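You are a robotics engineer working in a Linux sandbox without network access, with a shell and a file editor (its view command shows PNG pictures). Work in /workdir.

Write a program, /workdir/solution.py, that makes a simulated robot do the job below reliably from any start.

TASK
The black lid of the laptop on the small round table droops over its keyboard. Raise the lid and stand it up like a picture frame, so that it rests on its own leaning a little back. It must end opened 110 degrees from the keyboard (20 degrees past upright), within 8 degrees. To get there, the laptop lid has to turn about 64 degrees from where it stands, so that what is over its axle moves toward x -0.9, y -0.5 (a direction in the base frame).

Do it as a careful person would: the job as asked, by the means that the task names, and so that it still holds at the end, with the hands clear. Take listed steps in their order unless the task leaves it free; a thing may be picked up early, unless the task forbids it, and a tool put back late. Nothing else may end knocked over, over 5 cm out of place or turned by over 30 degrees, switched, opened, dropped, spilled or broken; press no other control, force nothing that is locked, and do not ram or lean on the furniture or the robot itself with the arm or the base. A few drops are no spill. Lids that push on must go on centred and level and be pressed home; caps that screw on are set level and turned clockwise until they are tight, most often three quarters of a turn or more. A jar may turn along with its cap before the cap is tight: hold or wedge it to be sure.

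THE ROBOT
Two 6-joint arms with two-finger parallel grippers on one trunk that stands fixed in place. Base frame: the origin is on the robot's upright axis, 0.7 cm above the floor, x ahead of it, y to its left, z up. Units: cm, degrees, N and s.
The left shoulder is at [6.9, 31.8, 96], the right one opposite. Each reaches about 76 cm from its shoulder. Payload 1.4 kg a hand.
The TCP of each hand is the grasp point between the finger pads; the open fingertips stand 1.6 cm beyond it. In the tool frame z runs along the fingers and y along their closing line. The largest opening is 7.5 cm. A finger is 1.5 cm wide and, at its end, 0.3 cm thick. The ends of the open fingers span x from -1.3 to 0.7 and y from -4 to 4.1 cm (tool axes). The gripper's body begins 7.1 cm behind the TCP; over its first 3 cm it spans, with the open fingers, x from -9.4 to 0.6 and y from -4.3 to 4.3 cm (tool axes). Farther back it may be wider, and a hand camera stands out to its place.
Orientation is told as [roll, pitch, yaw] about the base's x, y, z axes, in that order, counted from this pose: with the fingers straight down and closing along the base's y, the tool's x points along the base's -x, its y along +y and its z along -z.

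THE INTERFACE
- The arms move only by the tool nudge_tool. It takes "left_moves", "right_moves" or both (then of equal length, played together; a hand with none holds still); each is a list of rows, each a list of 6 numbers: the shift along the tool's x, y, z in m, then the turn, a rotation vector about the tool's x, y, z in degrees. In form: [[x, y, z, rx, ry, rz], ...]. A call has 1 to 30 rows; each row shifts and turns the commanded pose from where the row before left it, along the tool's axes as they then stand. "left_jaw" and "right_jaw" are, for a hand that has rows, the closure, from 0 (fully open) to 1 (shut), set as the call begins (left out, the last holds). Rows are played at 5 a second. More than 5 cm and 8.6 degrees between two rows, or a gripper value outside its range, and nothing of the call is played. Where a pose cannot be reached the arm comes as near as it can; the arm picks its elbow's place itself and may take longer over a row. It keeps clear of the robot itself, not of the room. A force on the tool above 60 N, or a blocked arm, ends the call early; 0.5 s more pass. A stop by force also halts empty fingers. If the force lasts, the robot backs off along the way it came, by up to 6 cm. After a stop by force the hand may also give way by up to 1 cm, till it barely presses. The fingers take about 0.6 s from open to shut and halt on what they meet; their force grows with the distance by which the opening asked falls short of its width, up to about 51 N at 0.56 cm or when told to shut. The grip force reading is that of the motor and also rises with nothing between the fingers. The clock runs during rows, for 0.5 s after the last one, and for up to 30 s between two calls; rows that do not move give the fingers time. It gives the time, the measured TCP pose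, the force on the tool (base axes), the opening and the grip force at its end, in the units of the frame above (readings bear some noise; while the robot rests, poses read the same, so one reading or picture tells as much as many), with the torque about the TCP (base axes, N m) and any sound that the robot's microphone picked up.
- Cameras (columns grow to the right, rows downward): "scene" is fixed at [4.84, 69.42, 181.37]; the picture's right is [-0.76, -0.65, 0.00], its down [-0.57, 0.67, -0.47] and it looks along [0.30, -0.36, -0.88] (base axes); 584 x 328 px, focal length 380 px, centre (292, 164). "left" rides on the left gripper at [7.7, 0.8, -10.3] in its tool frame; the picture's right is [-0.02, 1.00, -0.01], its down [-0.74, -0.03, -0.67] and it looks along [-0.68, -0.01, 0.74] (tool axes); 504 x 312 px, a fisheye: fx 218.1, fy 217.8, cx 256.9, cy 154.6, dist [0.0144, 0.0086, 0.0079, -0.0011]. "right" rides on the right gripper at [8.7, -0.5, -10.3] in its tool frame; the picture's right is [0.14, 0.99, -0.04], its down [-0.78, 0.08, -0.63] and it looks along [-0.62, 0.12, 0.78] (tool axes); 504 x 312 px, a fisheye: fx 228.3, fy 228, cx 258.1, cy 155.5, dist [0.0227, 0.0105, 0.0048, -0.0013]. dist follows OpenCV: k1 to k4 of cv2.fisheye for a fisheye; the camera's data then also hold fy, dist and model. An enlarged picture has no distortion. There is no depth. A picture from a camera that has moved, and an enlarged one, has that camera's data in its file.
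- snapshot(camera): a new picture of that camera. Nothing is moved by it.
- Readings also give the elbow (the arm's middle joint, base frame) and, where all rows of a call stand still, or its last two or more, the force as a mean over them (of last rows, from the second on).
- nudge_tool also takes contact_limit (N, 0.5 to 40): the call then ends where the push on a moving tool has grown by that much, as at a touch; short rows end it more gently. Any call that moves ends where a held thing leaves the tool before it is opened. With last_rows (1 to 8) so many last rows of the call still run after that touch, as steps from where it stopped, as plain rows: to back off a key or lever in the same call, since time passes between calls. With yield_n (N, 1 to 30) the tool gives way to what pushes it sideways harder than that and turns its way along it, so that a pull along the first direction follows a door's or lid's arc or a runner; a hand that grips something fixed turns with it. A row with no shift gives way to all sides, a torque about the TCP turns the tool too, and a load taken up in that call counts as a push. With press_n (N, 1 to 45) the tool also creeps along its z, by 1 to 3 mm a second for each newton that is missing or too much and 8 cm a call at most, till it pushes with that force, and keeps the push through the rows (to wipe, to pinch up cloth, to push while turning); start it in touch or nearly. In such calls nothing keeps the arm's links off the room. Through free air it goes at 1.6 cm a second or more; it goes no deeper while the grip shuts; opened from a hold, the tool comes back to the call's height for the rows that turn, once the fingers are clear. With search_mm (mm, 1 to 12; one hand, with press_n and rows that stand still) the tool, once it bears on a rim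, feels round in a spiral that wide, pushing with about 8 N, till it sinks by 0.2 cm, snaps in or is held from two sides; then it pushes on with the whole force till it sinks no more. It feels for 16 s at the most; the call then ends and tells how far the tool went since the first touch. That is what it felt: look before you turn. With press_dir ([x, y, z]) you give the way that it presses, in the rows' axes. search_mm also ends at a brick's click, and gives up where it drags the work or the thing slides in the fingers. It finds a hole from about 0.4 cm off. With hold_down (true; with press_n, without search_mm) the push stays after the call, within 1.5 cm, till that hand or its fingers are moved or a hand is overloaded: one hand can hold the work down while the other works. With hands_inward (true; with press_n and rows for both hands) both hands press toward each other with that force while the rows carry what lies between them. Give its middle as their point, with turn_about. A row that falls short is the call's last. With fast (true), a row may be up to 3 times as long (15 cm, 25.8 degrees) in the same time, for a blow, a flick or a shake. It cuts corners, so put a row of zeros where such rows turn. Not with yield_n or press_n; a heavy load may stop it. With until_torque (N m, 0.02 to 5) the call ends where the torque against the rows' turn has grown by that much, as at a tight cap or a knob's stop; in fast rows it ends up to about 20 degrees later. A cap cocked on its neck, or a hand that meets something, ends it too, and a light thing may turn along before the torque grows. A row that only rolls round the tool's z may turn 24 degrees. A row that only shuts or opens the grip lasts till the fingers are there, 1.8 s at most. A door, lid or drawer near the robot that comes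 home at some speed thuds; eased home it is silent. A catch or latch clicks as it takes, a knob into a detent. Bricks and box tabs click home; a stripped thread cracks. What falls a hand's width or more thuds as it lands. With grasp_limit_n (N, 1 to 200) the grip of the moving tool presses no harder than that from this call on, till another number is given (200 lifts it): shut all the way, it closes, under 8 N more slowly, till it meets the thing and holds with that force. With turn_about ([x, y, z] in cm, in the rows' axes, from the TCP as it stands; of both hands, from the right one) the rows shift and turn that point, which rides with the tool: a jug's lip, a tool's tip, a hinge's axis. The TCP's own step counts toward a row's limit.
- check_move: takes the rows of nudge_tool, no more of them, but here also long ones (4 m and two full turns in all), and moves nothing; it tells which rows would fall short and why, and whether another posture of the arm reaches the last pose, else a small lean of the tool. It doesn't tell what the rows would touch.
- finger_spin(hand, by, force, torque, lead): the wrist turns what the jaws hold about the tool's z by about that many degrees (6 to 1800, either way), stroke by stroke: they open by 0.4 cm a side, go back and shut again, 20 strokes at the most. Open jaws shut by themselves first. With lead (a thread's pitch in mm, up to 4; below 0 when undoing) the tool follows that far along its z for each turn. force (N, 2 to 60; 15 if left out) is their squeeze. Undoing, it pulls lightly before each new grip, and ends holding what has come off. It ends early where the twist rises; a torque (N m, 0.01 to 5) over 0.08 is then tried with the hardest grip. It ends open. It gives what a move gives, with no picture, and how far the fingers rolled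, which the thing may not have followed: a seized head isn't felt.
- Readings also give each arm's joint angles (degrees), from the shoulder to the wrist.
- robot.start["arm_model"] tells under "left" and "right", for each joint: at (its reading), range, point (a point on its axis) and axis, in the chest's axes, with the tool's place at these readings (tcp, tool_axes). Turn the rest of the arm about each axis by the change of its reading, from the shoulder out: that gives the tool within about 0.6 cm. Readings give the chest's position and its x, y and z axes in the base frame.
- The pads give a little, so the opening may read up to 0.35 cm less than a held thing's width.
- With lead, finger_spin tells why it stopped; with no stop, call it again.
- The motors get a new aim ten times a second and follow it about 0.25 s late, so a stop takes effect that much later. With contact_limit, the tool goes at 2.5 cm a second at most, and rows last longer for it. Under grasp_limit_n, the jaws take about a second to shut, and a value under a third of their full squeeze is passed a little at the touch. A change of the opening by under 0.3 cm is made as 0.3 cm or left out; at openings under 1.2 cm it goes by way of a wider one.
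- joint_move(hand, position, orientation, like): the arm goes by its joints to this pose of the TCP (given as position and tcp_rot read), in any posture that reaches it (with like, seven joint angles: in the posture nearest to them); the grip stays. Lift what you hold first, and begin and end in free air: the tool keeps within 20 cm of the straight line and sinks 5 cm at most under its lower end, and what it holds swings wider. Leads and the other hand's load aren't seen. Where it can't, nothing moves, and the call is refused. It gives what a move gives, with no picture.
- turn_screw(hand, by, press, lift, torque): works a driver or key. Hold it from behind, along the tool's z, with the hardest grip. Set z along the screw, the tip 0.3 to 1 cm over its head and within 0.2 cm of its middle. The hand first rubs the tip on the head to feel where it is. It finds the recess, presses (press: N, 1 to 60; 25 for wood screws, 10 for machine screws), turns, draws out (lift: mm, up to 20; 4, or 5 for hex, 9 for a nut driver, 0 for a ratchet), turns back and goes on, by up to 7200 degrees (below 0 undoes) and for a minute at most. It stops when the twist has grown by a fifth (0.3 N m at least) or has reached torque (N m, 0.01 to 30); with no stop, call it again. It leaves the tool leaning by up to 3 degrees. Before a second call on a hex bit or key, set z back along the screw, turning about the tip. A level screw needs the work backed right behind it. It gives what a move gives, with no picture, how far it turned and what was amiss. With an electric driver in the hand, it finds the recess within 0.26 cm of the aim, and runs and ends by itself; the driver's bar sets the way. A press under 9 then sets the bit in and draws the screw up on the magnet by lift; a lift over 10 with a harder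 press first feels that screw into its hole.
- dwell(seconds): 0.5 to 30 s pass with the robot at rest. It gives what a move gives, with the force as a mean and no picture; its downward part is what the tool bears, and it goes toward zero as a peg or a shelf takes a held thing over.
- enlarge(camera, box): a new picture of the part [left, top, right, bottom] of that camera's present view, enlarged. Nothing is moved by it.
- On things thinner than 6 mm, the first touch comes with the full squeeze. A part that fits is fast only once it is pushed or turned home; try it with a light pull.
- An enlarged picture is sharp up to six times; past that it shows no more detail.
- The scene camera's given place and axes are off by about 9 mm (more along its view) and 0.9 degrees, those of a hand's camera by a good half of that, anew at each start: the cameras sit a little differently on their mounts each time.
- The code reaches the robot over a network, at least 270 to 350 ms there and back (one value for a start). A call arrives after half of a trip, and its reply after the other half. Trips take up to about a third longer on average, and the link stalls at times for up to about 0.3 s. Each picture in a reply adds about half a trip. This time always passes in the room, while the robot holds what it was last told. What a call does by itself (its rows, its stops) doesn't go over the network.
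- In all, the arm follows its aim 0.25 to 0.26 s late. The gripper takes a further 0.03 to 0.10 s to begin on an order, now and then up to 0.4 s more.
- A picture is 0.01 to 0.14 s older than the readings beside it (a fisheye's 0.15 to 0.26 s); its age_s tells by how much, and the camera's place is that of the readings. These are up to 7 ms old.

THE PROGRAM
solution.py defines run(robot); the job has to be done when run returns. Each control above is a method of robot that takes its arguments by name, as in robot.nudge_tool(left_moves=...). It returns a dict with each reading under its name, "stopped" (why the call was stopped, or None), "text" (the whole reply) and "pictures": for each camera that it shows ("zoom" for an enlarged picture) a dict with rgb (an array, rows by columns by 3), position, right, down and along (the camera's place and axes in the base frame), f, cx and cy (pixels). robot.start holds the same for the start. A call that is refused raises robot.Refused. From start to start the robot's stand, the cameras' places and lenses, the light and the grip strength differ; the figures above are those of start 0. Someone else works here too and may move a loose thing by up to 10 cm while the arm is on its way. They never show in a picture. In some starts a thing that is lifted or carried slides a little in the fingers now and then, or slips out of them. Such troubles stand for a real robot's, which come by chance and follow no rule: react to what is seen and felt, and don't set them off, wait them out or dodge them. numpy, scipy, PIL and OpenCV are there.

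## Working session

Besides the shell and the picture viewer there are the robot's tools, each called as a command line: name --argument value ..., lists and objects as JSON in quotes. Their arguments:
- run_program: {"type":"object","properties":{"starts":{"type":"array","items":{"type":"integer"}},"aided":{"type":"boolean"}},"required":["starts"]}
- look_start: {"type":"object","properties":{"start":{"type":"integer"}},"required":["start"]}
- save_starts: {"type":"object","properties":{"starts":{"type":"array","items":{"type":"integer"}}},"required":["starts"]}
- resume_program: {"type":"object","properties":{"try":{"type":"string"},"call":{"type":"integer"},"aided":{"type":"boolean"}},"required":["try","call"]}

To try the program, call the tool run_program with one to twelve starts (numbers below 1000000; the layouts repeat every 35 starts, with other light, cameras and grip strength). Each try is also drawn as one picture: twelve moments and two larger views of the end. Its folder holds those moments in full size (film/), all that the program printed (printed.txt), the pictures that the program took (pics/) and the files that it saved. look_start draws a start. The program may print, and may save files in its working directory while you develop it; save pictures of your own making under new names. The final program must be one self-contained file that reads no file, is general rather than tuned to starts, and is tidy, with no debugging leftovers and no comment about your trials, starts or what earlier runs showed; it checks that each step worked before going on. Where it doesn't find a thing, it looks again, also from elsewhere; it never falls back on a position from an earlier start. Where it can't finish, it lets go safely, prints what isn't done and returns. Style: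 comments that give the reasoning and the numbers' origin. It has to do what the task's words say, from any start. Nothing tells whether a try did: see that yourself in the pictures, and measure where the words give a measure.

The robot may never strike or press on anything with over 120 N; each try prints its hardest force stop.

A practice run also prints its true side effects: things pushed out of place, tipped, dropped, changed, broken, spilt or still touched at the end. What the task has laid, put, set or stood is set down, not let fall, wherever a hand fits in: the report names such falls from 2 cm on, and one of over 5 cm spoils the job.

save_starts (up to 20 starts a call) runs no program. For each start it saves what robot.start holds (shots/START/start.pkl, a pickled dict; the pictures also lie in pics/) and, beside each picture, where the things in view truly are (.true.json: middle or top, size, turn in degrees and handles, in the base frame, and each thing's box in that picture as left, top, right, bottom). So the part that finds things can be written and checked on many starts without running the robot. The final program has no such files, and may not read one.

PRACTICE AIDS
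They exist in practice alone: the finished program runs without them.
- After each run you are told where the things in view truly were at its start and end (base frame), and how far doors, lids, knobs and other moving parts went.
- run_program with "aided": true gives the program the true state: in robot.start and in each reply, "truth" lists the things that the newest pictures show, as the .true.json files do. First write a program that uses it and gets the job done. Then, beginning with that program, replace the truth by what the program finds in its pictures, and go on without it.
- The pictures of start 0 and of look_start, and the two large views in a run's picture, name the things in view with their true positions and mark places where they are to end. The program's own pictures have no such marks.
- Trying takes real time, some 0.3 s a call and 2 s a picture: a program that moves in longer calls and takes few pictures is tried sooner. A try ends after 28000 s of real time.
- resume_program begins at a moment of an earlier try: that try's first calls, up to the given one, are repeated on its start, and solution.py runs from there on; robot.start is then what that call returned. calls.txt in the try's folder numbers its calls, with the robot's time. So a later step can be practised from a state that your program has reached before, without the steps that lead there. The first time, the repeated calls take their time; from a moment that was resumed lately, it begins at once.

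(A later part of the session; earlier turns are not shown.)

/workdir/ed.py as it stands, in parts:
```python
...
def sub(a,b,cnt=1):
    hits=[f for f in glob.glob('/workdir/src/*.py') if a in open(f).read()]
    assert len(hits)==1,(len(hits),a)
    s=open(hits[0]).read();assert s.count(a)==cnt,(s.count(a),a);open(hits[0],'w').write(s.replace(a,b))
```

```bash
cd /workdir && cat src/3_arm.py; cat wrap.py | head -80; cat build.py
```

```text
# --------------------------------------------------------------------------------------------- arms

JOINTS = [0, 1, 3, 4, 5, 6]  # the third of the seven readings never moves
# The joints give like springs, so a hand pushes by being aimed beyond what it touches. These rates
# (N m a radian) come from the force readings set against how far the joints then lag.
STIFFNESS = np.array([80., 80., 80., 10., 10., 10.])
FLEX = .075  # the links bend by this share of the lag on top of it, unseen by the motors
# An arm counts as blocked once one joint lags by 28.6 degrees, or its strain comes to about 40: the
# tool's lag in cm plus half its lag in degrees.
MAX_LAG, MAX_STRAIN = 26, 37.5
OPEN, EMPTY = 7.5, .2  # the widest opening, and one that is too narrow to have the lid in it
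FULL_GRIP = 200  # lifts the limit on the grip


class Arm:
    """An arm's kinematics and give. Its postures are arrays of the six joint angles."""

    def __init__(self, start, side):
        self.side, self.mirror = side, -1 if side == 'left' else 1
        model = start['arm_model'][side]
        chest, axes = np.array(start['chest position']), np.array(start['chest axes'])
        self.at = np.array(model['at'])[JOINTS]
        self.points = np.array(model['point'])[JOINTS] @ axes + chest
        self.axes = unit(np.array(model['axis'])[JOINTS] @ axes)
        self.tcp = np.array(model['tcp']) @ axes + chest
        self.tool = Rotation.from_matrix((np.array(model['tool_axes']) @ axes).T).as_matrix()
        # Margins leave the joints room to push, and keep the elbow from stretching or folding fully.
        low, high = np.array(model['range'])[JOINTS].T
        self.low, self.high = low + [8, 8, 22, 8, 8, 8], high - [8, 8, 27, 18, 8, 3]
        self.aim = self.at.copy()
        self.read(start)

    def read(self, reply):
        self.joints = np.array(reply[self.side + '_joint angles'])[JOINTS]
        self.width = reply[self.side + '_width']
        self.force = np.array(reply[self.side + '_contact_force'])
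        self.torque = np.array(reply[self.side + '_wrist_torque'])

    def chain(self, q):
        """The TCP, the tool's axes as columns, and a point and the axis of each joint."""
        rot, shift, points, axes = np.eye(3), np.zeros(3), [], []
        for point, axis, angle in zip(self.points, self.axes, q - self.at):
            points.append(rot @ point + shift)
            axes.append(rot @ axis)
            step = turn(axis, angle)
            shift, rot = shift + rot @ (point - step @ point), rot @ step
        return rot @ self.tcp + shift, rot @ self.tool, np.array(points), np.array(axes)

    def pose(self, q):
        return self.chain(q)[:2]

    def place(self, q, on_tool=(0, 0, 0)):
        p, r = self.pose(q)
        return p + np.asarray(on_tool) @ r.T

    def bent(self):
        """The posture that the arm truly has under its load."""
        return self.joints - FLEX * (self.aim - self.joints)

    def balls(self, q, opening):
        """Centres and radii of balls that cover the fingers, the gripper, its camera and the forearm."""
        points, axes = self.chain(q)[2:]
        finger = np.array([[0, 0, 1, .8], [-1.5, 0, -2.5, 2], [-1.5, 1.4, -7, 2.5], [-7.5, 1.4, -7, 2.5]])
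        finger[:, 1] += opening / 2
        hand = np.vstack([finger, finger * [1, -1, 1, 1],
                          [[-4.5, 0, -12, 3.5], [-4.5, 0, -17, 3.5], [4, 0, -12, 1], [9, 0, -11.8, 2.5]]])
        crook = points[3] + .97 * turn(axes[2], 14) @ (points[2] - points[3])  # 6 cm off the elbow's axis
        links = np.vstack([np.linspace(crook, points[3], 5), (points[3] + points[4]) / 2])
        return np.vstack([self.place(q, hand[:, :3]), links]), np.r_[hand[:, 3], 6, 6, 5, 4, 4, 4]

    def solve(self, errors, seed, hold=.01):
        """The posture near the seed that makes the errors least."""
        seed = np.asarray(seed, float)
        return least_squares(lambda q: np.r_[errors(q), hold * (q - seed)], np.clip(seed, self.low + .1, self.high - .1),
                             bounds=(self.low, self.high), xtol=1e-4, ftol=1e-4).x

    def reach(self, point, rot, seed, on_tool=(0, 0, 0), cm_per_degree=.1):
        def errors(q):
            p, r = self.pose(q)
            return np.r_[p + r @ on_tool - point, cm_per_degree * degrees_of(rot.T @ r)]
        return self.solve(errors, seed, .001)

    def shifted(self, q, shift):
        p, r = self.pose(q)
        return self.reach(p + shift, r, q)

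    def lead(self, q, point, force, moment=(0, 0, 0)):
        """How far beyond a posture the joints must be aimed to put this load on that point."""
        _, _, points, axes = self.chain(q)
        torques = np.sum(axes * (np.cross((point - points) / 100, force) + moment), axis=1)
        return np.degrees(torques / STIFFNESS) * (1 + FLEX)

    def strain(self, aim):
        (p0, r0), (p1, r1) = self.pose(self.joints), self.pose(aim)
        return np.linalg.norm(p1 - p0) + np.linalg.norm(degrees_of(r0.T @ r1)) / 2

    def share(self, q, lead):
        """The share of a lead that the arm can give without counting as blocked."""
        for share in np.linspace(1, 0, 41):
            aim = q + share * lead
            if np.abs(aim - self.joints).max() <= MAX_LAG and self.strain(aim) <= MAX_STRAIN:
                break
        return share

    def pushing(self, q, on_tool, force):
        lead = self.lead(q, self.place(q, on_tool), force)
        return q + self.share(q, lead) * lead

    def went_slack(self):
        """Has the robot dropped a far aim? The shoulder then bears much less than its lag would give."""
        lag = (self.aim - self.joints)[1]
        borne = -self.lead(self.joints, self.place(self.joints), self.force, self.torque)[1]
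        return self.strain(self.aim) > 25 and lag > 7 and borne < .3 * lag


class Rig:
    """Both arms, moved together by their joints."""

    def __init__(self, robot):
        self.robot = robot
        self.left, self.right = Arm(robot.start, 'left'), Arm(robot.start, 'right')
        self.leaning = False  # a link touched something in the last move

    def other(self, arm):
        return self.left if arm is self.right else self.right

    def clearance(self, arm, q, opening):
        """How far the arm would be from the other one in this posture. They may touch from 4.5 cm down."""
        other = self.other(arm)
        (centres, radii), (others, sizes) = arm.balls(q, opening), other.balls(other.joints, other.width)
        return (np.linalg.norm(centres[:, None] - others, axis=2) - sizes - radii[:, None]).min()

    def move(self, goals, jaws=None, **options):
        """Aim each arm at its goal, and set its jaws to that opening."""
        for _ in range(3):
            aims = {arm: goals.get(arm, arm.aim) for arm in (self.left, self.right)}
            stopped = self.play(goals, jaws or {}, **options)
            if not stopped:
                return
            # The robot also stops when just one finger lifts off a lid that is still between the jaws.
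            if 'held thing' not in stopped or all(arm.width < EMPTY for arm in goals):
                break
            goals = aims
        raise Halted(stopped)

    def play(self, goals, jaws, step=3., wait=0, **options):
        """Go in rows of at most step cm and 2.2 times as many degrees; tells what stopped them, if anything."""
        count = 1
        while True:
            paths = {arm: [arm.pose(q) for q in np.linspace(arm.aim, goal, count + 1)] for arm, goal in goals.items()}
            rows = {arm: np.array([[*(r0.T @ (p1 - p0) / 100), *degrees_of(r0.T @ r1)]
                                   for (p0, r0), (p1, r1) in zip(path, path[1:])] + [[0] * 6] * wait)
                    for arm, path in paths.items()}
            longest = (np.linalg.norm(np.vstack(list(rows.values())).reshape(-1, 2, 3), axis=2) * [100, 1 / 2.2]).max()
            if longest <= step:
                break
            count = max(count + 1, int(count * longest / step))
        for arm, opening in jaws.items():
            options[arm.side + '_jaw'] = float(np.clip(1 - opening / OPEN, 0, 1))
        for first in range(0, count + wait, 30):
            moves = {arm.side + '_moves': rows[arm][first:first + 30].tolist() for arm in goals}
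            reply = self.robot.nudge_tool(**moves, **options)
            if reply['stopped']:
                break
        for arm in (self.left, self.right):
            arm.read(reply)
            arm.aim = goals.get(arm, arm.aim)
        self.leaning = 'leant on' in reply['text']
        if reply['stopped'] or any(arm.went_slack() for arm in goals):
            for arm in (self.left, self.right):  # a stop puts both aims where the hands are
                arm.aim = arm.joints + np.clip(FLEX * (arm.aim - arm.joints), -2, 2)
            return reply['stopped'] or 'the arms went slack'
        return None


# ----------------------------------------------------------------------------------- hand postures

# From the laptop's middle, along and across the robot's line to it. From so high up most of the lid
# stands against the table, and the two cameras see it from behind and from the side.
EYES = dict(left=[-21, 18, 46], right=[-16, -32, 39])
CAMERA = np.array([9, 0, -11.8])  # the middle of a hand camera's housing, in tool axes
FINGERTIP = np.array([0, 0, 1.6])
# The right hand as a wedge under the lid: stage, opening, yaw, pitch, roll. It goes in lying flat,
# low enough for a lid at 45 degrees. With its tip kept on the seat it then rolls upright and opens,
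# so that the top corner of the gripper, its heel, rises.
WEDGE = np.array([[-1, 0, 76, 60, 52], [0, 0, 74, 26, 68], [2, 0, 76, 36, 32], [3, 0, 82, 39, 13],
                  [4, 4, 85, 39, 12], [5, OPEN, 86, 39, 11], [6, OPEN, 88, 42, 2]])
# Fingers that stand steeper than 50 degrees bear on their pads, with twice the friction of their bare
# tips, and the wrist has less to carry. That takes more reach, though.
STEEP, FLAT = -1, 0
MAX_SKEW = 77  # any flatter, and the far finger lands on the lid's back instead of behind its edge


def pointing(laptop, yaw, pitch, roll):
    """Tool axes with the fingers turned left of the laptop's x by yaw, and down by pitch."""
    return laptop.axes @ Rotation.from_euler('ZYZ', [yaw, 90 + pitch, roll], degrees=True).as_matrix()


def view_pose(arm, target, aside=(0, 0, 0)):
    """Show the target in the part of the hand's picture that lies beside the shut fingers."""
    eye = target + turn(UP, bearing(target)) @ np.add(EYES[arm.side], aside)

    def errors(q):
        p, r = arm.pose(q)
        camera = p + r @ CAMERA
        return np.r_[.3 * (camera - eye), 40 * (unit((target - camera) @ r) - [-.4, .49 * arm.mirror, .775])]
    return arm.solve(errors, [20, 10, 70, 50, 90, -60])


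def lower_tip(opening):
    return np.array([.7, -opening / 2 - .25, 1.6])


def heel(opening):
    return np.array([-9.4, max(4.3, opening / 2 + 2.8), -7])


def wedge_pose(arm, laptop, stage, spot, seed=None):
    """The posture and opening for a stage of the wedge, with the camera kept off the table and the lid."""
    opening, yaw, pitch, roll = (np.interp(stage, WEDGE[:, 0], column) for column in WEDGE.T[1:])
    wanted, tip = pointing(laptop, yaw, pitch, roll), lower_tip(opening)

    def errors(q):
        p, r = arm.pose(q)
        off, (_, across, up) = laptop.axes.T @ (r - wanted), r @ (CAMERA - tip) @ laptop.axes
        return np.r_[2 * (p + r @ tip - laptop.world(spot)), 30 * off[2, 1],
                     [5, 5, 10] * off[:, 2], 3 * max(0, 2.4 - up), max(0, across + 9)]
    if seed is None:
        seed = arm.reach(laptop.world(spot), wanted, [5, 70, 60, 0, 45, 25], tip, cm_per_degree=.02)
    return arm.solve(errors, seed, .002), opening


def backstop_pose(arm, laptop, spot):
    """Shut fingers pointing at the laptop from behind, low enough to pass under a lid that rises."""
    point = laptop.world(spot)
    seed = [arm.mirror * bearing(point - arm.points[0]), 60, 90, -30, 97, -85]
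    return arm.reach(point, pointing(laptop, -20, 33, 90), seed, FINGERTIP, cm_per_degree=.02)


def pad_normal(arm, rot):
    """From the far finger, which goes behind the lid, toward the near one."""
    return rot[:, 1] * arm.mirror


def skew_of(arm, rot, laptop):
    """The angle between the pads and the lid. A far or low lid can only be taken askew."""
    along, _, normal = lid_axes(laptop.angle) @ (pad_normal(arm, rot) @ laptop.axes)
    return np.degrees(np.arctan2(-along, normal))


def bite(arm, skew, shut=False):
    """Where the lid's edge lies on the far pad: 3.5 cm in, or as deep as the near finger allows.

    The jaws are wide open, or shut till the near fingertip touches the lid's back.
    """
    skew, thickness = np.radians(np.clip(skew, 5, MAX_SKEW - 1)), BACK - SCREEN
    depth = min(3.5, OPEN / np.tan(skew) - thickness / np.sin(skew))
    opening = depth * np.tan(skew) + thickness / np.cos(skew) if shut else OPEN
    return FINGERTIP + [-.3, -arm.mirror * opening / 2, -depth]


def hook_pose(arm, laptop, across, seed=(25, 65, 30, 50, 88, -65), shut=False, wrist=66, least=6):
    """The posture astride the lid's top edge with the skew nearest to least, and that skew.

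    The wrist is bent no further than given, since it must be aimed further still to pull.
    """
    edge = [LID_LENGTH, across, SCREEN] @ lid_axes(laptop.angle)

    def errors(q):
        p, r = arm.pose(q)
        skew = skew_of(arm, r, laptop)
        return np.r_[[10, 2, 10] * (laptop.local(p + r @ bite(arm, skew, shut)) - edge),
                     [30, 3] * (laptop.axes[:, 1] @ r[:, 1:]), .05 * (skew - least), .5 * max(0, q[3] - wrist)]
    q = arm.solve(errors, seed)
    return q, skew_of(arm, arm.pose(q)[1], laptop)


class Hook:
    """A hand astride the lid's top edge, and the torque that it has found the lid to need."""

    def __init__(self, arm, laptop, across):
        self.arm, self.laptop, self.across, self.angle = arm, laptop, across, laptop.angle
        self.q, self.skew = hook_pose(arm, laptop, across)
        self.torque, self.shut = 0, False
        self.radius = self.first_radius = LID_LENGTH

    def pad(self):
        return self.laptop.local(self.arm.place(self.arm.bent(), bite(self.arm, self.skew) * [1, self.arm.width / OPEN, 1]))

    def feel(self):
        edge = self.pad()[::2]
        self.angle, self.radius = bearing(edge), np.linalg.norm(edge)

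    def hauling(self, ahead):
        """How the hand puts its torque on a lid so many degrees further on: aim, shove, opening and grip.

        A skewed pad would slide off the edge, so the hand also pushes down along the lid, enough to keep
        its force within the pad's friction cone. That is taken as 17 degrees where the bite is shallow, as 28
        where a slide can be caught in time, and wider still where the arm is too weak for it.
        Shut fingers add a couple between the far pad and the near tip, which does not shove the laptop.
        """
        arm, torque, laptop = self.arm, self.torque, self.laptop.opened(self.angle + ahead)
        # The harder the pull, the more of the wrist's range is kept for aiming beyond the posture.
        q, skew = hook_pose(arm, laptop, self.across, self.q, self.shut, np.interp(torque, [1.5, 3.5], [66, 56]))
        along, hinge, normal = lid_axes(laptop.angle)
        pad = bite(arm, skew, self.shut)
        span = np.hypot(2 * pad[1], FINGERTIP[2] - pad[2]) / 100
        by_couple = np.interp(skew, [20, 35, 55, 68], [.9 * torque, .55 * torque - .8, .45 * torque - .7, 0])
        couple = np.clip(max(by_couple, .9 * min(1, torque)) / span, 3, 40) * self.shut
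        force = (torque - couple * span) * 100 / LID_LENGTH
        for cone in np.arange(np.interp(skew, [40, 60], [28, 17]), 36, 3):
            least = np.interp(laptop.angle, [65, 85], [0, 1]) * max(.7 * force, 4 * self.shut)
            inward = 2 + max((force + couple + 3) * np.tan(np.radians(skew + ahead - cone)), least)
            inward += np.clip(8 * (self.radius - self.first_radius), 0, 12)  # the pad has begun to slide
            if not self.shut:
                inward = min(inward, (force + 3) * np.tan(np.radians(min(80, skew + 10))))
            push = force * normal - inward * along
            lead = arm.lead(q, arm.place(q, pad), laptop.axes @ push, -couple * span * laptop.axes @ hinge)
            share = arm.share(q, lead)
            if share == 1:
                break
        self.q, self.skew, self.torque = q, skew, share * torque
        grip = ((force + 2 * couple) * np.cos(np.radians(skew)) + inward * np.sin(np.radians(skew))) / 2
        grip = max(8, grip * np.interp(skew, [10, 20], [1.4, 1]))
        return q + share * lead, -push[0], *((0, float(grip)) if self.shut else (OPEN, FULL_GRIP))
import sys; sys.path.insert(0,'/workdir')
import pickle, time, numpy as np, dev
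from lib import truth, lidframe
BLIND=False
def lap(t):
    O,f,h,th=lidframe(t);return dev.Laptop(O,dev.bearing(f),th)
def run(robot):
    data=[];lines=[];short=[];forces=[];moves=[];snaps=[];first={};errs=[];shares=[];now={};tilts=[]
    def note(r):
        for k,n in(('cable','usb cable'),('lid','laptop lid')):
            if truth(r,n): now[k]=truth(r,n);first.setdefault(k,now[k]);now[k+'t']=r['time']
        now['t']=r['time']
        if truth(r,'laptop lid'):
            L=lap(now['lid']);tilts.append(dev.bearing(L.local(now['lid']['handles'][0])[::2])-L.angle);first.setdefault('tilt',tilts[-1])
    class Spy:
        def __getattr__(s,n): return getattr(robot,n)
        def nudge_tool(s,**kw):
            r=robot.nudge_tool(**kw);note(r);moves[-1]['calls'].append((kw,{k:v for k,v in r.items() if k not in('pictures','truth')}|dict(cable=truth(r,'usb cable'),lid=truth(r,'laptop lid'))));return r
        def snapshot(s,**kw):
            r=robot.snapshot(**kw);snaps.append(r);r.setdefault('time',now.get('t',0));note(r);return r
    def state(L):
        first.setdefault('L',L);H=first['L'];d=H.local(L.world(dev.CENTRE))-dev.CENTRE
        s=f'{L.angle:.0f}({d[0]:.0f} {d[1]:.0f}){L.yaw-H.yaw:.0f}'
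        if now.get('cablet')==now.get('t'):
            c=H.local(now['cable']['centre'])-H.local(first['cable']['centre'])
            if np.linalg.norm(c)>.7: s+='c[%.0f %.0f %.0f]'%tuple(c)
        s=s.replace('-0','0')
        if s!=now.get('s'):
            t=max(tilts or [first['tilt']])-first['tilt'];tilts.clear();short.append(s+('^%.0f'%t if t>2.5 else '')+'|')
        now['s']=s;return s
    def log(j,tag,**k):
        if tag=='sight':
            fit=k['fit'];T=lap(now['lid']) if now.get('lidt')==now.get('t') else None
            data.append(dict(pics={c:p for r in snaps for c,p in r['pictures'].items()},true=T and T.numbers(),near=j.laptop.numbers(),home=j.home.numbers(),fit=fit.laptop.numbers(),slips=fit.slips,shares=fit.shares,views={c:(v.pivot,v.slip,v.doubt) for c,v in k['views'].items()},things=[r.get('truth') for r in snaps]))
            snaps.clear();L=T or fit.laptop;s=state(L)
            e=np.r_[L.local(fit.laptop.hinge),(fit.laptop.numbers()-L.numbers())[3:]]
            if len(data)>1: errs.append(e)
            shares.append(max(fit.shares[1:]))
            lines.append(f'sight {s} err {e.round(1)} shares {np.round(fit.shares,2)}')
            return
        if tag=='pull':forces.append(k['T'])
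        lines.append(tag+' '+' '.join('%s %.0f'%x for x in k.items())+' w%.1f %.1f'%(j.left.width,j.right.width)+f' F {j.left.force.round(0)} {j.right.force.round(0)}')
    dev.LOG=log;old=dev.Rig.move;rng=np.random.default_rng(1)
    def sight(j,arms,anew=False,real=dev.Watcher.sight):
        if anew or not BLIND or now.get('blind') is False: return real(j,arms,anew)
        if 'blind' not in now:
            for c in('right','left','scene'):
                r=j.robot.snapshot(camera=c);now['blind']=bool(truth(r,'usb cable') and truth(r,'laptop lid'))
                if now['blind']: break
            else: del now['blind'];return real(j,arms,anew)
        L=dev.Laptop.of(lap(now['lid']).numbers()+data[1]['fit']-data[1]['true']+rng.normal(size=5)*[.15,.15,0,.3,.5])
        log(j,'sight',fit=dev.Fit(0,L,[],[1,1,1]),views={});return L
    dev.Watcher.sight=sight
    def move(self,goals,*a,**k):
        moves.append(dict(before={x.side:(x.aim.copy(),x.joints.copy()) for x in(self.left,self.right)},goals={x.side:q for x,q in goals.items()},calls=[],line=len(lines)));return old(self,goals,*a,**k)
    dev.Rig.move=move
    for nm in('wedge','drag','pull','guide','haul'):
        def wrap(j,*a,f=getattr(dev.Hands,nm),nm=nm,**k):
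            if nm=='haul' and k.get('held',True): short.append('%+.0f '%a[0]);return f(j,*a,**k)
            short.append((nm[0].upper() if nm!='drag' else ('D' if k.get('held') else a[0].side[0].upper())+'%+.0f'%a[2])+' '*(nm!='pull'));return f(j,*a,**k)
        setattr(dev.Hands,nm,wrap)
    t=time.process_time()
    try: dev.run(Spy())
    finally:
        pickle.dump((({k:v for k,v in robot.start.items() if k!='pictures'}),moves),open('moves.pkl','wb'));pickle.dump(data,open('data.pkl','wb'))
        open('log.txt','w').write('\n'.join(lines)+'\n');H=first['L'];tail=''
        if 'cable' in first: tail=' cable at %.0f'%H.local(first['cable']['centre'])[0]
        if now.get('cablet')==now.get('t'): tail+=' end %.1f %.1f %.1f'%tuple(H.local(now['cable']['centre'])-H.local(first['cable']['centre']))
        lean=sum('leant' in c[1]['text'] or 'out of reach' in c[1]['text'] for m in moves for c in m['calls'])
        print('T%.0f'%np.median(forces or [0]),''.join(short),'err',' '.join('%.1f'%x for x in np.abs(errs).max(axis=0)),'sh %.2f'%min(shares)+tail,*(['LEAN',lean] if lean else []))
import glob,sys
src='\n\n'.join(open(f).read() for f in sorted(glob.glob('/workdir/src/*.py')))
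open('/workdir/dev.py','w').write(src)
open('/workdir/final.py','w').write(''.join(l for l in src.splitlines(True) if 'LOG(' not in l and not l.startswith('LOG =')))
```

```bash
cd /workdir && cat > e19.py <<'EOF'
from ed import sub
sub("""BACK_TO = [-2.8, .6, 0]
""","""# The cable on the palm rest slips off when the laptop is drawn in, and is pushed ahead of it on the way
# back. Stopping this much short of its place keeps both of them within 5 cm of where they were.
BACK_TO = [-2.8, .6, 0]
""")
sub("""            # The cable on the palm rest slips off when the laptop is drawn in, and is pushed ahead of it on
            # the way back. Stopping 2.5 cm short keeps both of them within 5 cm of their places.
""","")
EOF
PYTHONPATH=. python e19.py && python build.py && cp final.py solution.py && python -m pyflakes solution.py; wc -l solution.py; cat src/2_see.py; ls runs/049*; cat runs/049*86*/printed.txt
```

```text
1123 solution.py
# ------------------------------------------------------------------------------------------- seeing

# A usual table height serves to aim the first look only; the fit of the outline finds the true one.
TABLE_RADIUS, USUAL_TABLE_HEIGHT = 31., 74.
SIZE = 520  # pixels a side of a straightened picture
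CHANCE = .3  # the share of a wrongly placed outline that clutter may happen to support

# How far a camera may truly be from its data: turn, shift, and the bloom of light parts in pixels.
# The scene camera's figures are the stated ones per axis; a hand's include the play of its arm.
SCENE_DOUBT, HAND_DOUBT = np.repeat([[.5, .6, .3], [2.5, .7, .3]], [3, 3, 1], axis=1)

Fit = namedtuple('Fit', 'score laptop slips shares')


def colours(picture, points):
    """The picture's colours at a 2-D array of points of the room; NaN where it does not show them."""
    axes = np.array([picture[name] for name in ('right', 'down', 'along')])
    x, y, z = np.moveaxis((points - picture['position']) @ axes.T, -1, 0)
    scale = 1 / np.maximum(z, 1e-3)
    if picture.get('model') == 'fisheye':
        aside = np.arctan2(np.hypot(x, y), z)
        scale = aside * np.polyval([*picture['dist'][::-1], 1], aside ** 2) / (np.hypot(x, y) + 1e-9)
    columns = picture['cx'] - .5 + picture['f'] * scale * x
    rows = picture['cy'] - .5 + picture.get('fy', picture['f']) * scale * y
    return cv2.remap(np.float32(picture['rgb']), np.float32(columns), np.float32(rows), cv2.INTER_LINEAR,
                     borderValue=(np.nan,) * 3)


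def find_table(pictures):
    """The middle of the round table within reach: the circle most often orange inside and not outside."""
    x, y = np.mgrid[20:90:2, -70:70:2].reshape(2, -1, 1)
    around = np.radians(np.arange(0, 360, 6))

    def orange(picture, radius):
        ring = np.broadcast_arrays(x + radius * np.cos(around), y + radius * np.sin(around), USUAL_TABLE_HEIGHT)
        red, _, blue = np.moveaxis(colours(picture, np.stack(ring, -1)), -1, 0)
        return np.maximum((red - blue) / (red + blue + 60), .15)  # up to .15 is grey under a warm light

    steps = [orange(picture, TABLE_RADIUS - 3) - orange(picture, TABLE_RADIUS + 3) for picture in pictures]
    best = np.nansum(np.clip((np.array(steps) - .1) / .15, 0, 1), axis=(0, 2)).argmax()
    return np.r_[x[best], y[best], USUAL_TABLE_HEIGHT]


def box_edges(box):
    """Points 1 cm apart on a box's long edges, short of its rounded corners, and the edges' directions."""
    points, tangents = [], []
    for axis in np.flatnonzero(box[1] - box[0] > 3):
        for corner in ((0, 0), (0, 1), (1, 0), (1, 1)):
            for place in np.arange(box[0, axis] + 1.3, box[1, axis] - 1.2):
                points.append(np.insert(np.delete(box, axis, 1)[corner, (0, 1)], axis, place))
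                tangents.append(np.eye(3)[axis])
    return np.array([points, tangents])


LID_EDGES, BASE_EDGES = box_edges(LID), np.hstack([box_edges(BASE), box_edges(KEYS)[:, ::2]])


def edges(angle):
    return np.hstack([LID_EDGES @ lid_axes(angle), BASE_EDGES])


def outline(angle, eye):
    """The edge points that part black from light as seen from the eye, and the way to the light side.

    The lid, the keys and the sides of the base are black; the deck and the table are light.
    """
    def covered(box, spots, axes=np.eye(3)):
        depths = (box[:, None] - axes @ eye) / ((spots - eye) @ axes.T + 1e-9)
        return depths.min(axis=0).max(axis=1) <= depths.max(axis=0).min(axis=1)

    def black(spots):
        base = covered(BASE, spots) & ~covered(DECK, spots)
        return base | covered(KEYS, spots) | covered(LID, spots, lid_axes(angle))

    points, tangents = edges(angle)
    sides = unit(np.cross(tangents, points - eye))
    a, b, c, d = (black(points + step * sides) for step in (-.5, -.02, .02, .5))
    shown = np.flatnonzero((a == b) & (b != c) & (c == d))  # strips under 0.5 cm are lost in the blur
    return shown, points[shown], (sides * np.where(a, 1, -1)[:, None])[shown]


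class View:
    """A picture, straightened about the laptop, in which its outline is sought.

    A slip is the error of the camera's data, in the order of the doubts above. A hand's camera turns
    about the TCP, whose place is known better than its direction.
    """

    def __init__(self, picture, target, pivot, slip, doubt):
        self.position, self.pivot, self.slip, self.doubt = np.array(picture['position']), pivot, slip, doubt
        along = target - self.position
        right = np.cross(along, UP)
        self.axes = unit(np.array([right, np.cross(along, right), along]))
        self.focal = max(225, 4 * np.linalg.norm(along))  # the cameras resolve about 4 pixels a cm
        y, x = (np.mgrid[:SIZE, :SIZE] - SIZE / 2) / self.focal
        rgb = colours(picture, self.position + np.dstack([x, y, 1 - (x * x + y * y) / 4]) @ self.axes)
        self.rgb = rgb  # LOG(
        self.red, _, blue = np.moveaxis(cv2.GaussianBlur(rgb, (0, 0), .8), -1, 0)
        # Orange counts as light, so that the table stands out from the lid even in its shadow.
        self.light = np.log(np.minimum(self.red + np.maximum(0, self.red - blue - 15), 400) + 20)
        down, right = np.nan_to_num(np.gradient(self.light))
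        slope = np.hypot(down, right) + 1e-6
        maps = [np.clip(((right * np.cos(way) + down * np.sin(way)) / slope - .8) / .15, 0, 1)
                * np.clip((slope - .02) / .1, 0, 1) for way in np.arange(16) * np.pi / 8]
        # For each of 16 directions: is there an edge facing that way within two or three pixels?
        self.maps = np.array([cv2.blur(cv2.dilate(cv2.blur(m, (3, 3)), np.ones((3, 3))), (3, 3)) for m in maps])

    def project(self, points, slip):
        turned = (points - self.pivot - slip[3:6]) @ Rotation.from_rotvec(slip[:3], degrees=True).as_matrix()
        rays = unit((turned + self.pivot - self.position) @ self.axes.T)
        return SIZE / 2 + 2 * self.focal * rays[..., :2] / (1 + rays[..., 2:])

    def draw(self, laptop, slip):
        shown, points, sides = outline(laptop.angle, laptop.local(self.position))
        spots, beside = (self.project(laptop.world(p), slip) for p in (points, points + .1 * sides))
        return shown, spots, unit(beside - spots)

    def scores(self, spots, normals):
        facing = np.round(np.arctan2(normals[:, 1], normals[:, 0]) * 8 / np.pi).astype(int) % 16
        spots = np.clip(spots + .5, 0, SIZE - 1).astype(int)
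        return (self.maps[facing, spots[..., 1], spots[..., 0]] - CHANCE).sum(axis=1)

    def guesses(self, near, swing, angles):
        """The three best, distinct placings within 15 cm of the one given and within swing of its yaw."""
        shifts = np.mgrid[-15:15.1:1.2, -15:15.1:1.2, :1].reshape(3, -1).T
        found, best = [], []
        for yaw in near.yaw + np.arange(-swing, swing + 1, 4):
            for angle in angles:
                laptop = Laptop(near.hinge, yaw, angle)
                shown, _, normals = (values[::2] for values in self.draw(laptop, self.slip))
                spots = self.project(laptop.world(edges(angle)[0, shown]) + shifts[:, None], self.slip)
                scores = self.scores(spots, normals)
                found.append([scores.max(), *(near.hinge + shifts[scores.argmax()]), yaw, angle])
        for guess in np.array(sorted(found, reverse=True))[:, 1:]:
            if len(best) < 3 and all(np.any(np.abs(guess - other) > [4, 4, 4, 9, 13]) for other in best):
                best.append(guess)
        return [Laptop.of(guess) for guess in best]

    def match(self, laptop, slip, reach, roam):
        """The picture's edge within reach (pixels) of each outline point, with a weight for its contrast."""
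        shown, spots, normals = self.draw(laptop, slip)
        if roam:  # the camera's turn moves the outline as a whole
            most = self.focal * np.radians(3 * self.doubt[0]) + 6
            shifts = np.mgrid[-most:most:2, -most:most:2].reshape(2, -1).T
            spots += shifts[self.scores(spots + shifts[:, None], normals).argmax()]
        steps = np.arange(-reach - 1.5, reach + 1.6, .25)
        lines = np.float32(spots[:, None] + steps[:, None] * normals[:, None])
        profiles = (cv2.remap(image, lines, None, cv2.INTER_CUBIC) for image in (self.light, self.red))
        light, red = (np.nan_to_num(profile[:, 8:] - profile[:, :-8]) for profile in profiles)
        # The logarithm picks the right edge but draws it to the dark side, so the last rounds go by red.
        at = (light * np.exp(-.5 * (steps[4:-4] / reach) ** 2) if reach > 3 else red).argmax(axis=1)
        offsets, contrast = steps[4 + at], light[np.arange(len(at)), at]
        weights = np.clip((contrast - .06) / .2, 0, 1) * (np.abs(offsets) < reach)
        return shown, spots + offsets[:, None] * normals, normals, weights

    def misses(self, laptop, slip, match):
        shown, found, normals, _ = match
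        spots = self.project(laptop.world(edges(laptop.angle)[0, shown]), slip)
        return np.sum((spots - found) * normals, axis=1) - slip[6]


def settle(views, guess, height, height_doubt):
    """Fit the laptop and the cameras' slips to the edges in all the views, in ever narrower rounds."""
    state = np.concatenate([guess.numbers()] + [view.slip for view in views])
    expected = np.r_[state[:2], height, state[3:]]
    doubt = np.concatenate([[10, 10, height_doubt, 20, 20]] + [view.doubt for view in views])

    def misses(x):
        return [view.misses(Laptop.of(x), slip, match)
                for view, slip, match in zip(views, x[5:].reshape(-1, 7), matches)]

    def errors(x):
        return np.concatenate([(x - expected) / doubt] + [match[3] * off / (1 + (4 * off / reach) ** 2) ** .3
                                                          for match, off in zip(matches, misses(x))])

    for reach in (8, 6, 4, 2.5, 2):
        matches = [view.match(Laptop.of(state), slip, reach, roam=reach == 8)
                   for view, slip in zip(views, state[5:].reshape(-1, 7))]
        state = least_squares(errors, state, method='lm', ftol=1e-3).x
    support = [match[3] * np.exp(-off ** 2) for match, off in zip(matches, misses(state))]
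    return Fit((np.concatenate(support) - CHANCE).sum(), Laptop.of(state), state[5:].reshape(-1, 7),
               [points.mean() for points in support])


def locate(views, near, swing, angles, height_doubt):
    """Each view proposes placings; the one that all the views together support best wins."""
    height = near.hinge[2]
    guesses = [settle([view], guess, height, min(1, height_doubt)).laptop
               for view in views for guess in view.guesses(near, swing, angles)]
    return max((settle(views, guess, height, height_doubt) for guess in [near] + guesses), key=lambda fit: fit.score)
runs/049_start70:
calls.txt
data.pkl
film
film.png
log.txt
moves.pkl
pics
printed.txt
solution.py

runs/049_start73:
calls.txt
data.pkl
film
film.png
log.txt
moves.pkl
pics
printed.txt
solution.py

runs/049_start75:
calls.txt
data.pkl
film
film.png
log.txt
moves.pkl
pics
printed.txt
solution.py

runs/049_start78:
calls.txt
data.pkl
film
film.png
log.txt
moves.pkl
pics
printed.txt
solution.py

runs/049_start80:
calls.txt
data.pkl
film
film.png
log.txt
moves.pkl
pics
printed.txt
solution.py

runs/049_start81:
calls.txt
data.pkl
film
film.png
log.txt
moves.pkl
pics
printed.txt
solution.py

runs/049_start82:
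calls.txt
data.pkl
film
film.png
log.txt
moves.pkl
pics
printed.txt
solution.py

runs/049_start83:
calls.txt
data.pkl
film
film.png
log.txt
moves.pkl
pics
printed.txt
solution.py

runs/049_start84:
calls.txt
data.pkl
film
film.png
log.txt
moves.pkl
pics
printed.txt
solution.py

runs/049_start85:
calls.txt
data.pkl
film
film.png
log.txt
moves.pkl
pics
printed.txt
solution.py

runs/049_start86:
calls.txt
data.pkl
film
film.png
log.txt
moves.pkl
pics
printed.txt
solution.py

runs/049_start89:
calls.txt
data.pkl
film
film.png
log.txt
moves.pkl
pics
printed.txt
solution.py
Done: the lid stands at 111 degrees.
T24 61(0 0)0|W 63(0 1)2|63(0 1)2c[1 0 0]|D+0 62(-7 -1)1|P62(-7 -1)1c[1 -1 -1]|-5 62(-6 -2)6|62(-6 -2)6c[2 -2 -2]|D-4 61(-12 -4)6|P61(-12 -4)6c[1 -3 -1]|-2 111(-12 -5)13|G 111(-3 1)1| err 1.7 0.4 1.0 0.8 1.3 sh 0.80 cable at 20
python3.13: No module named pyflakes
```

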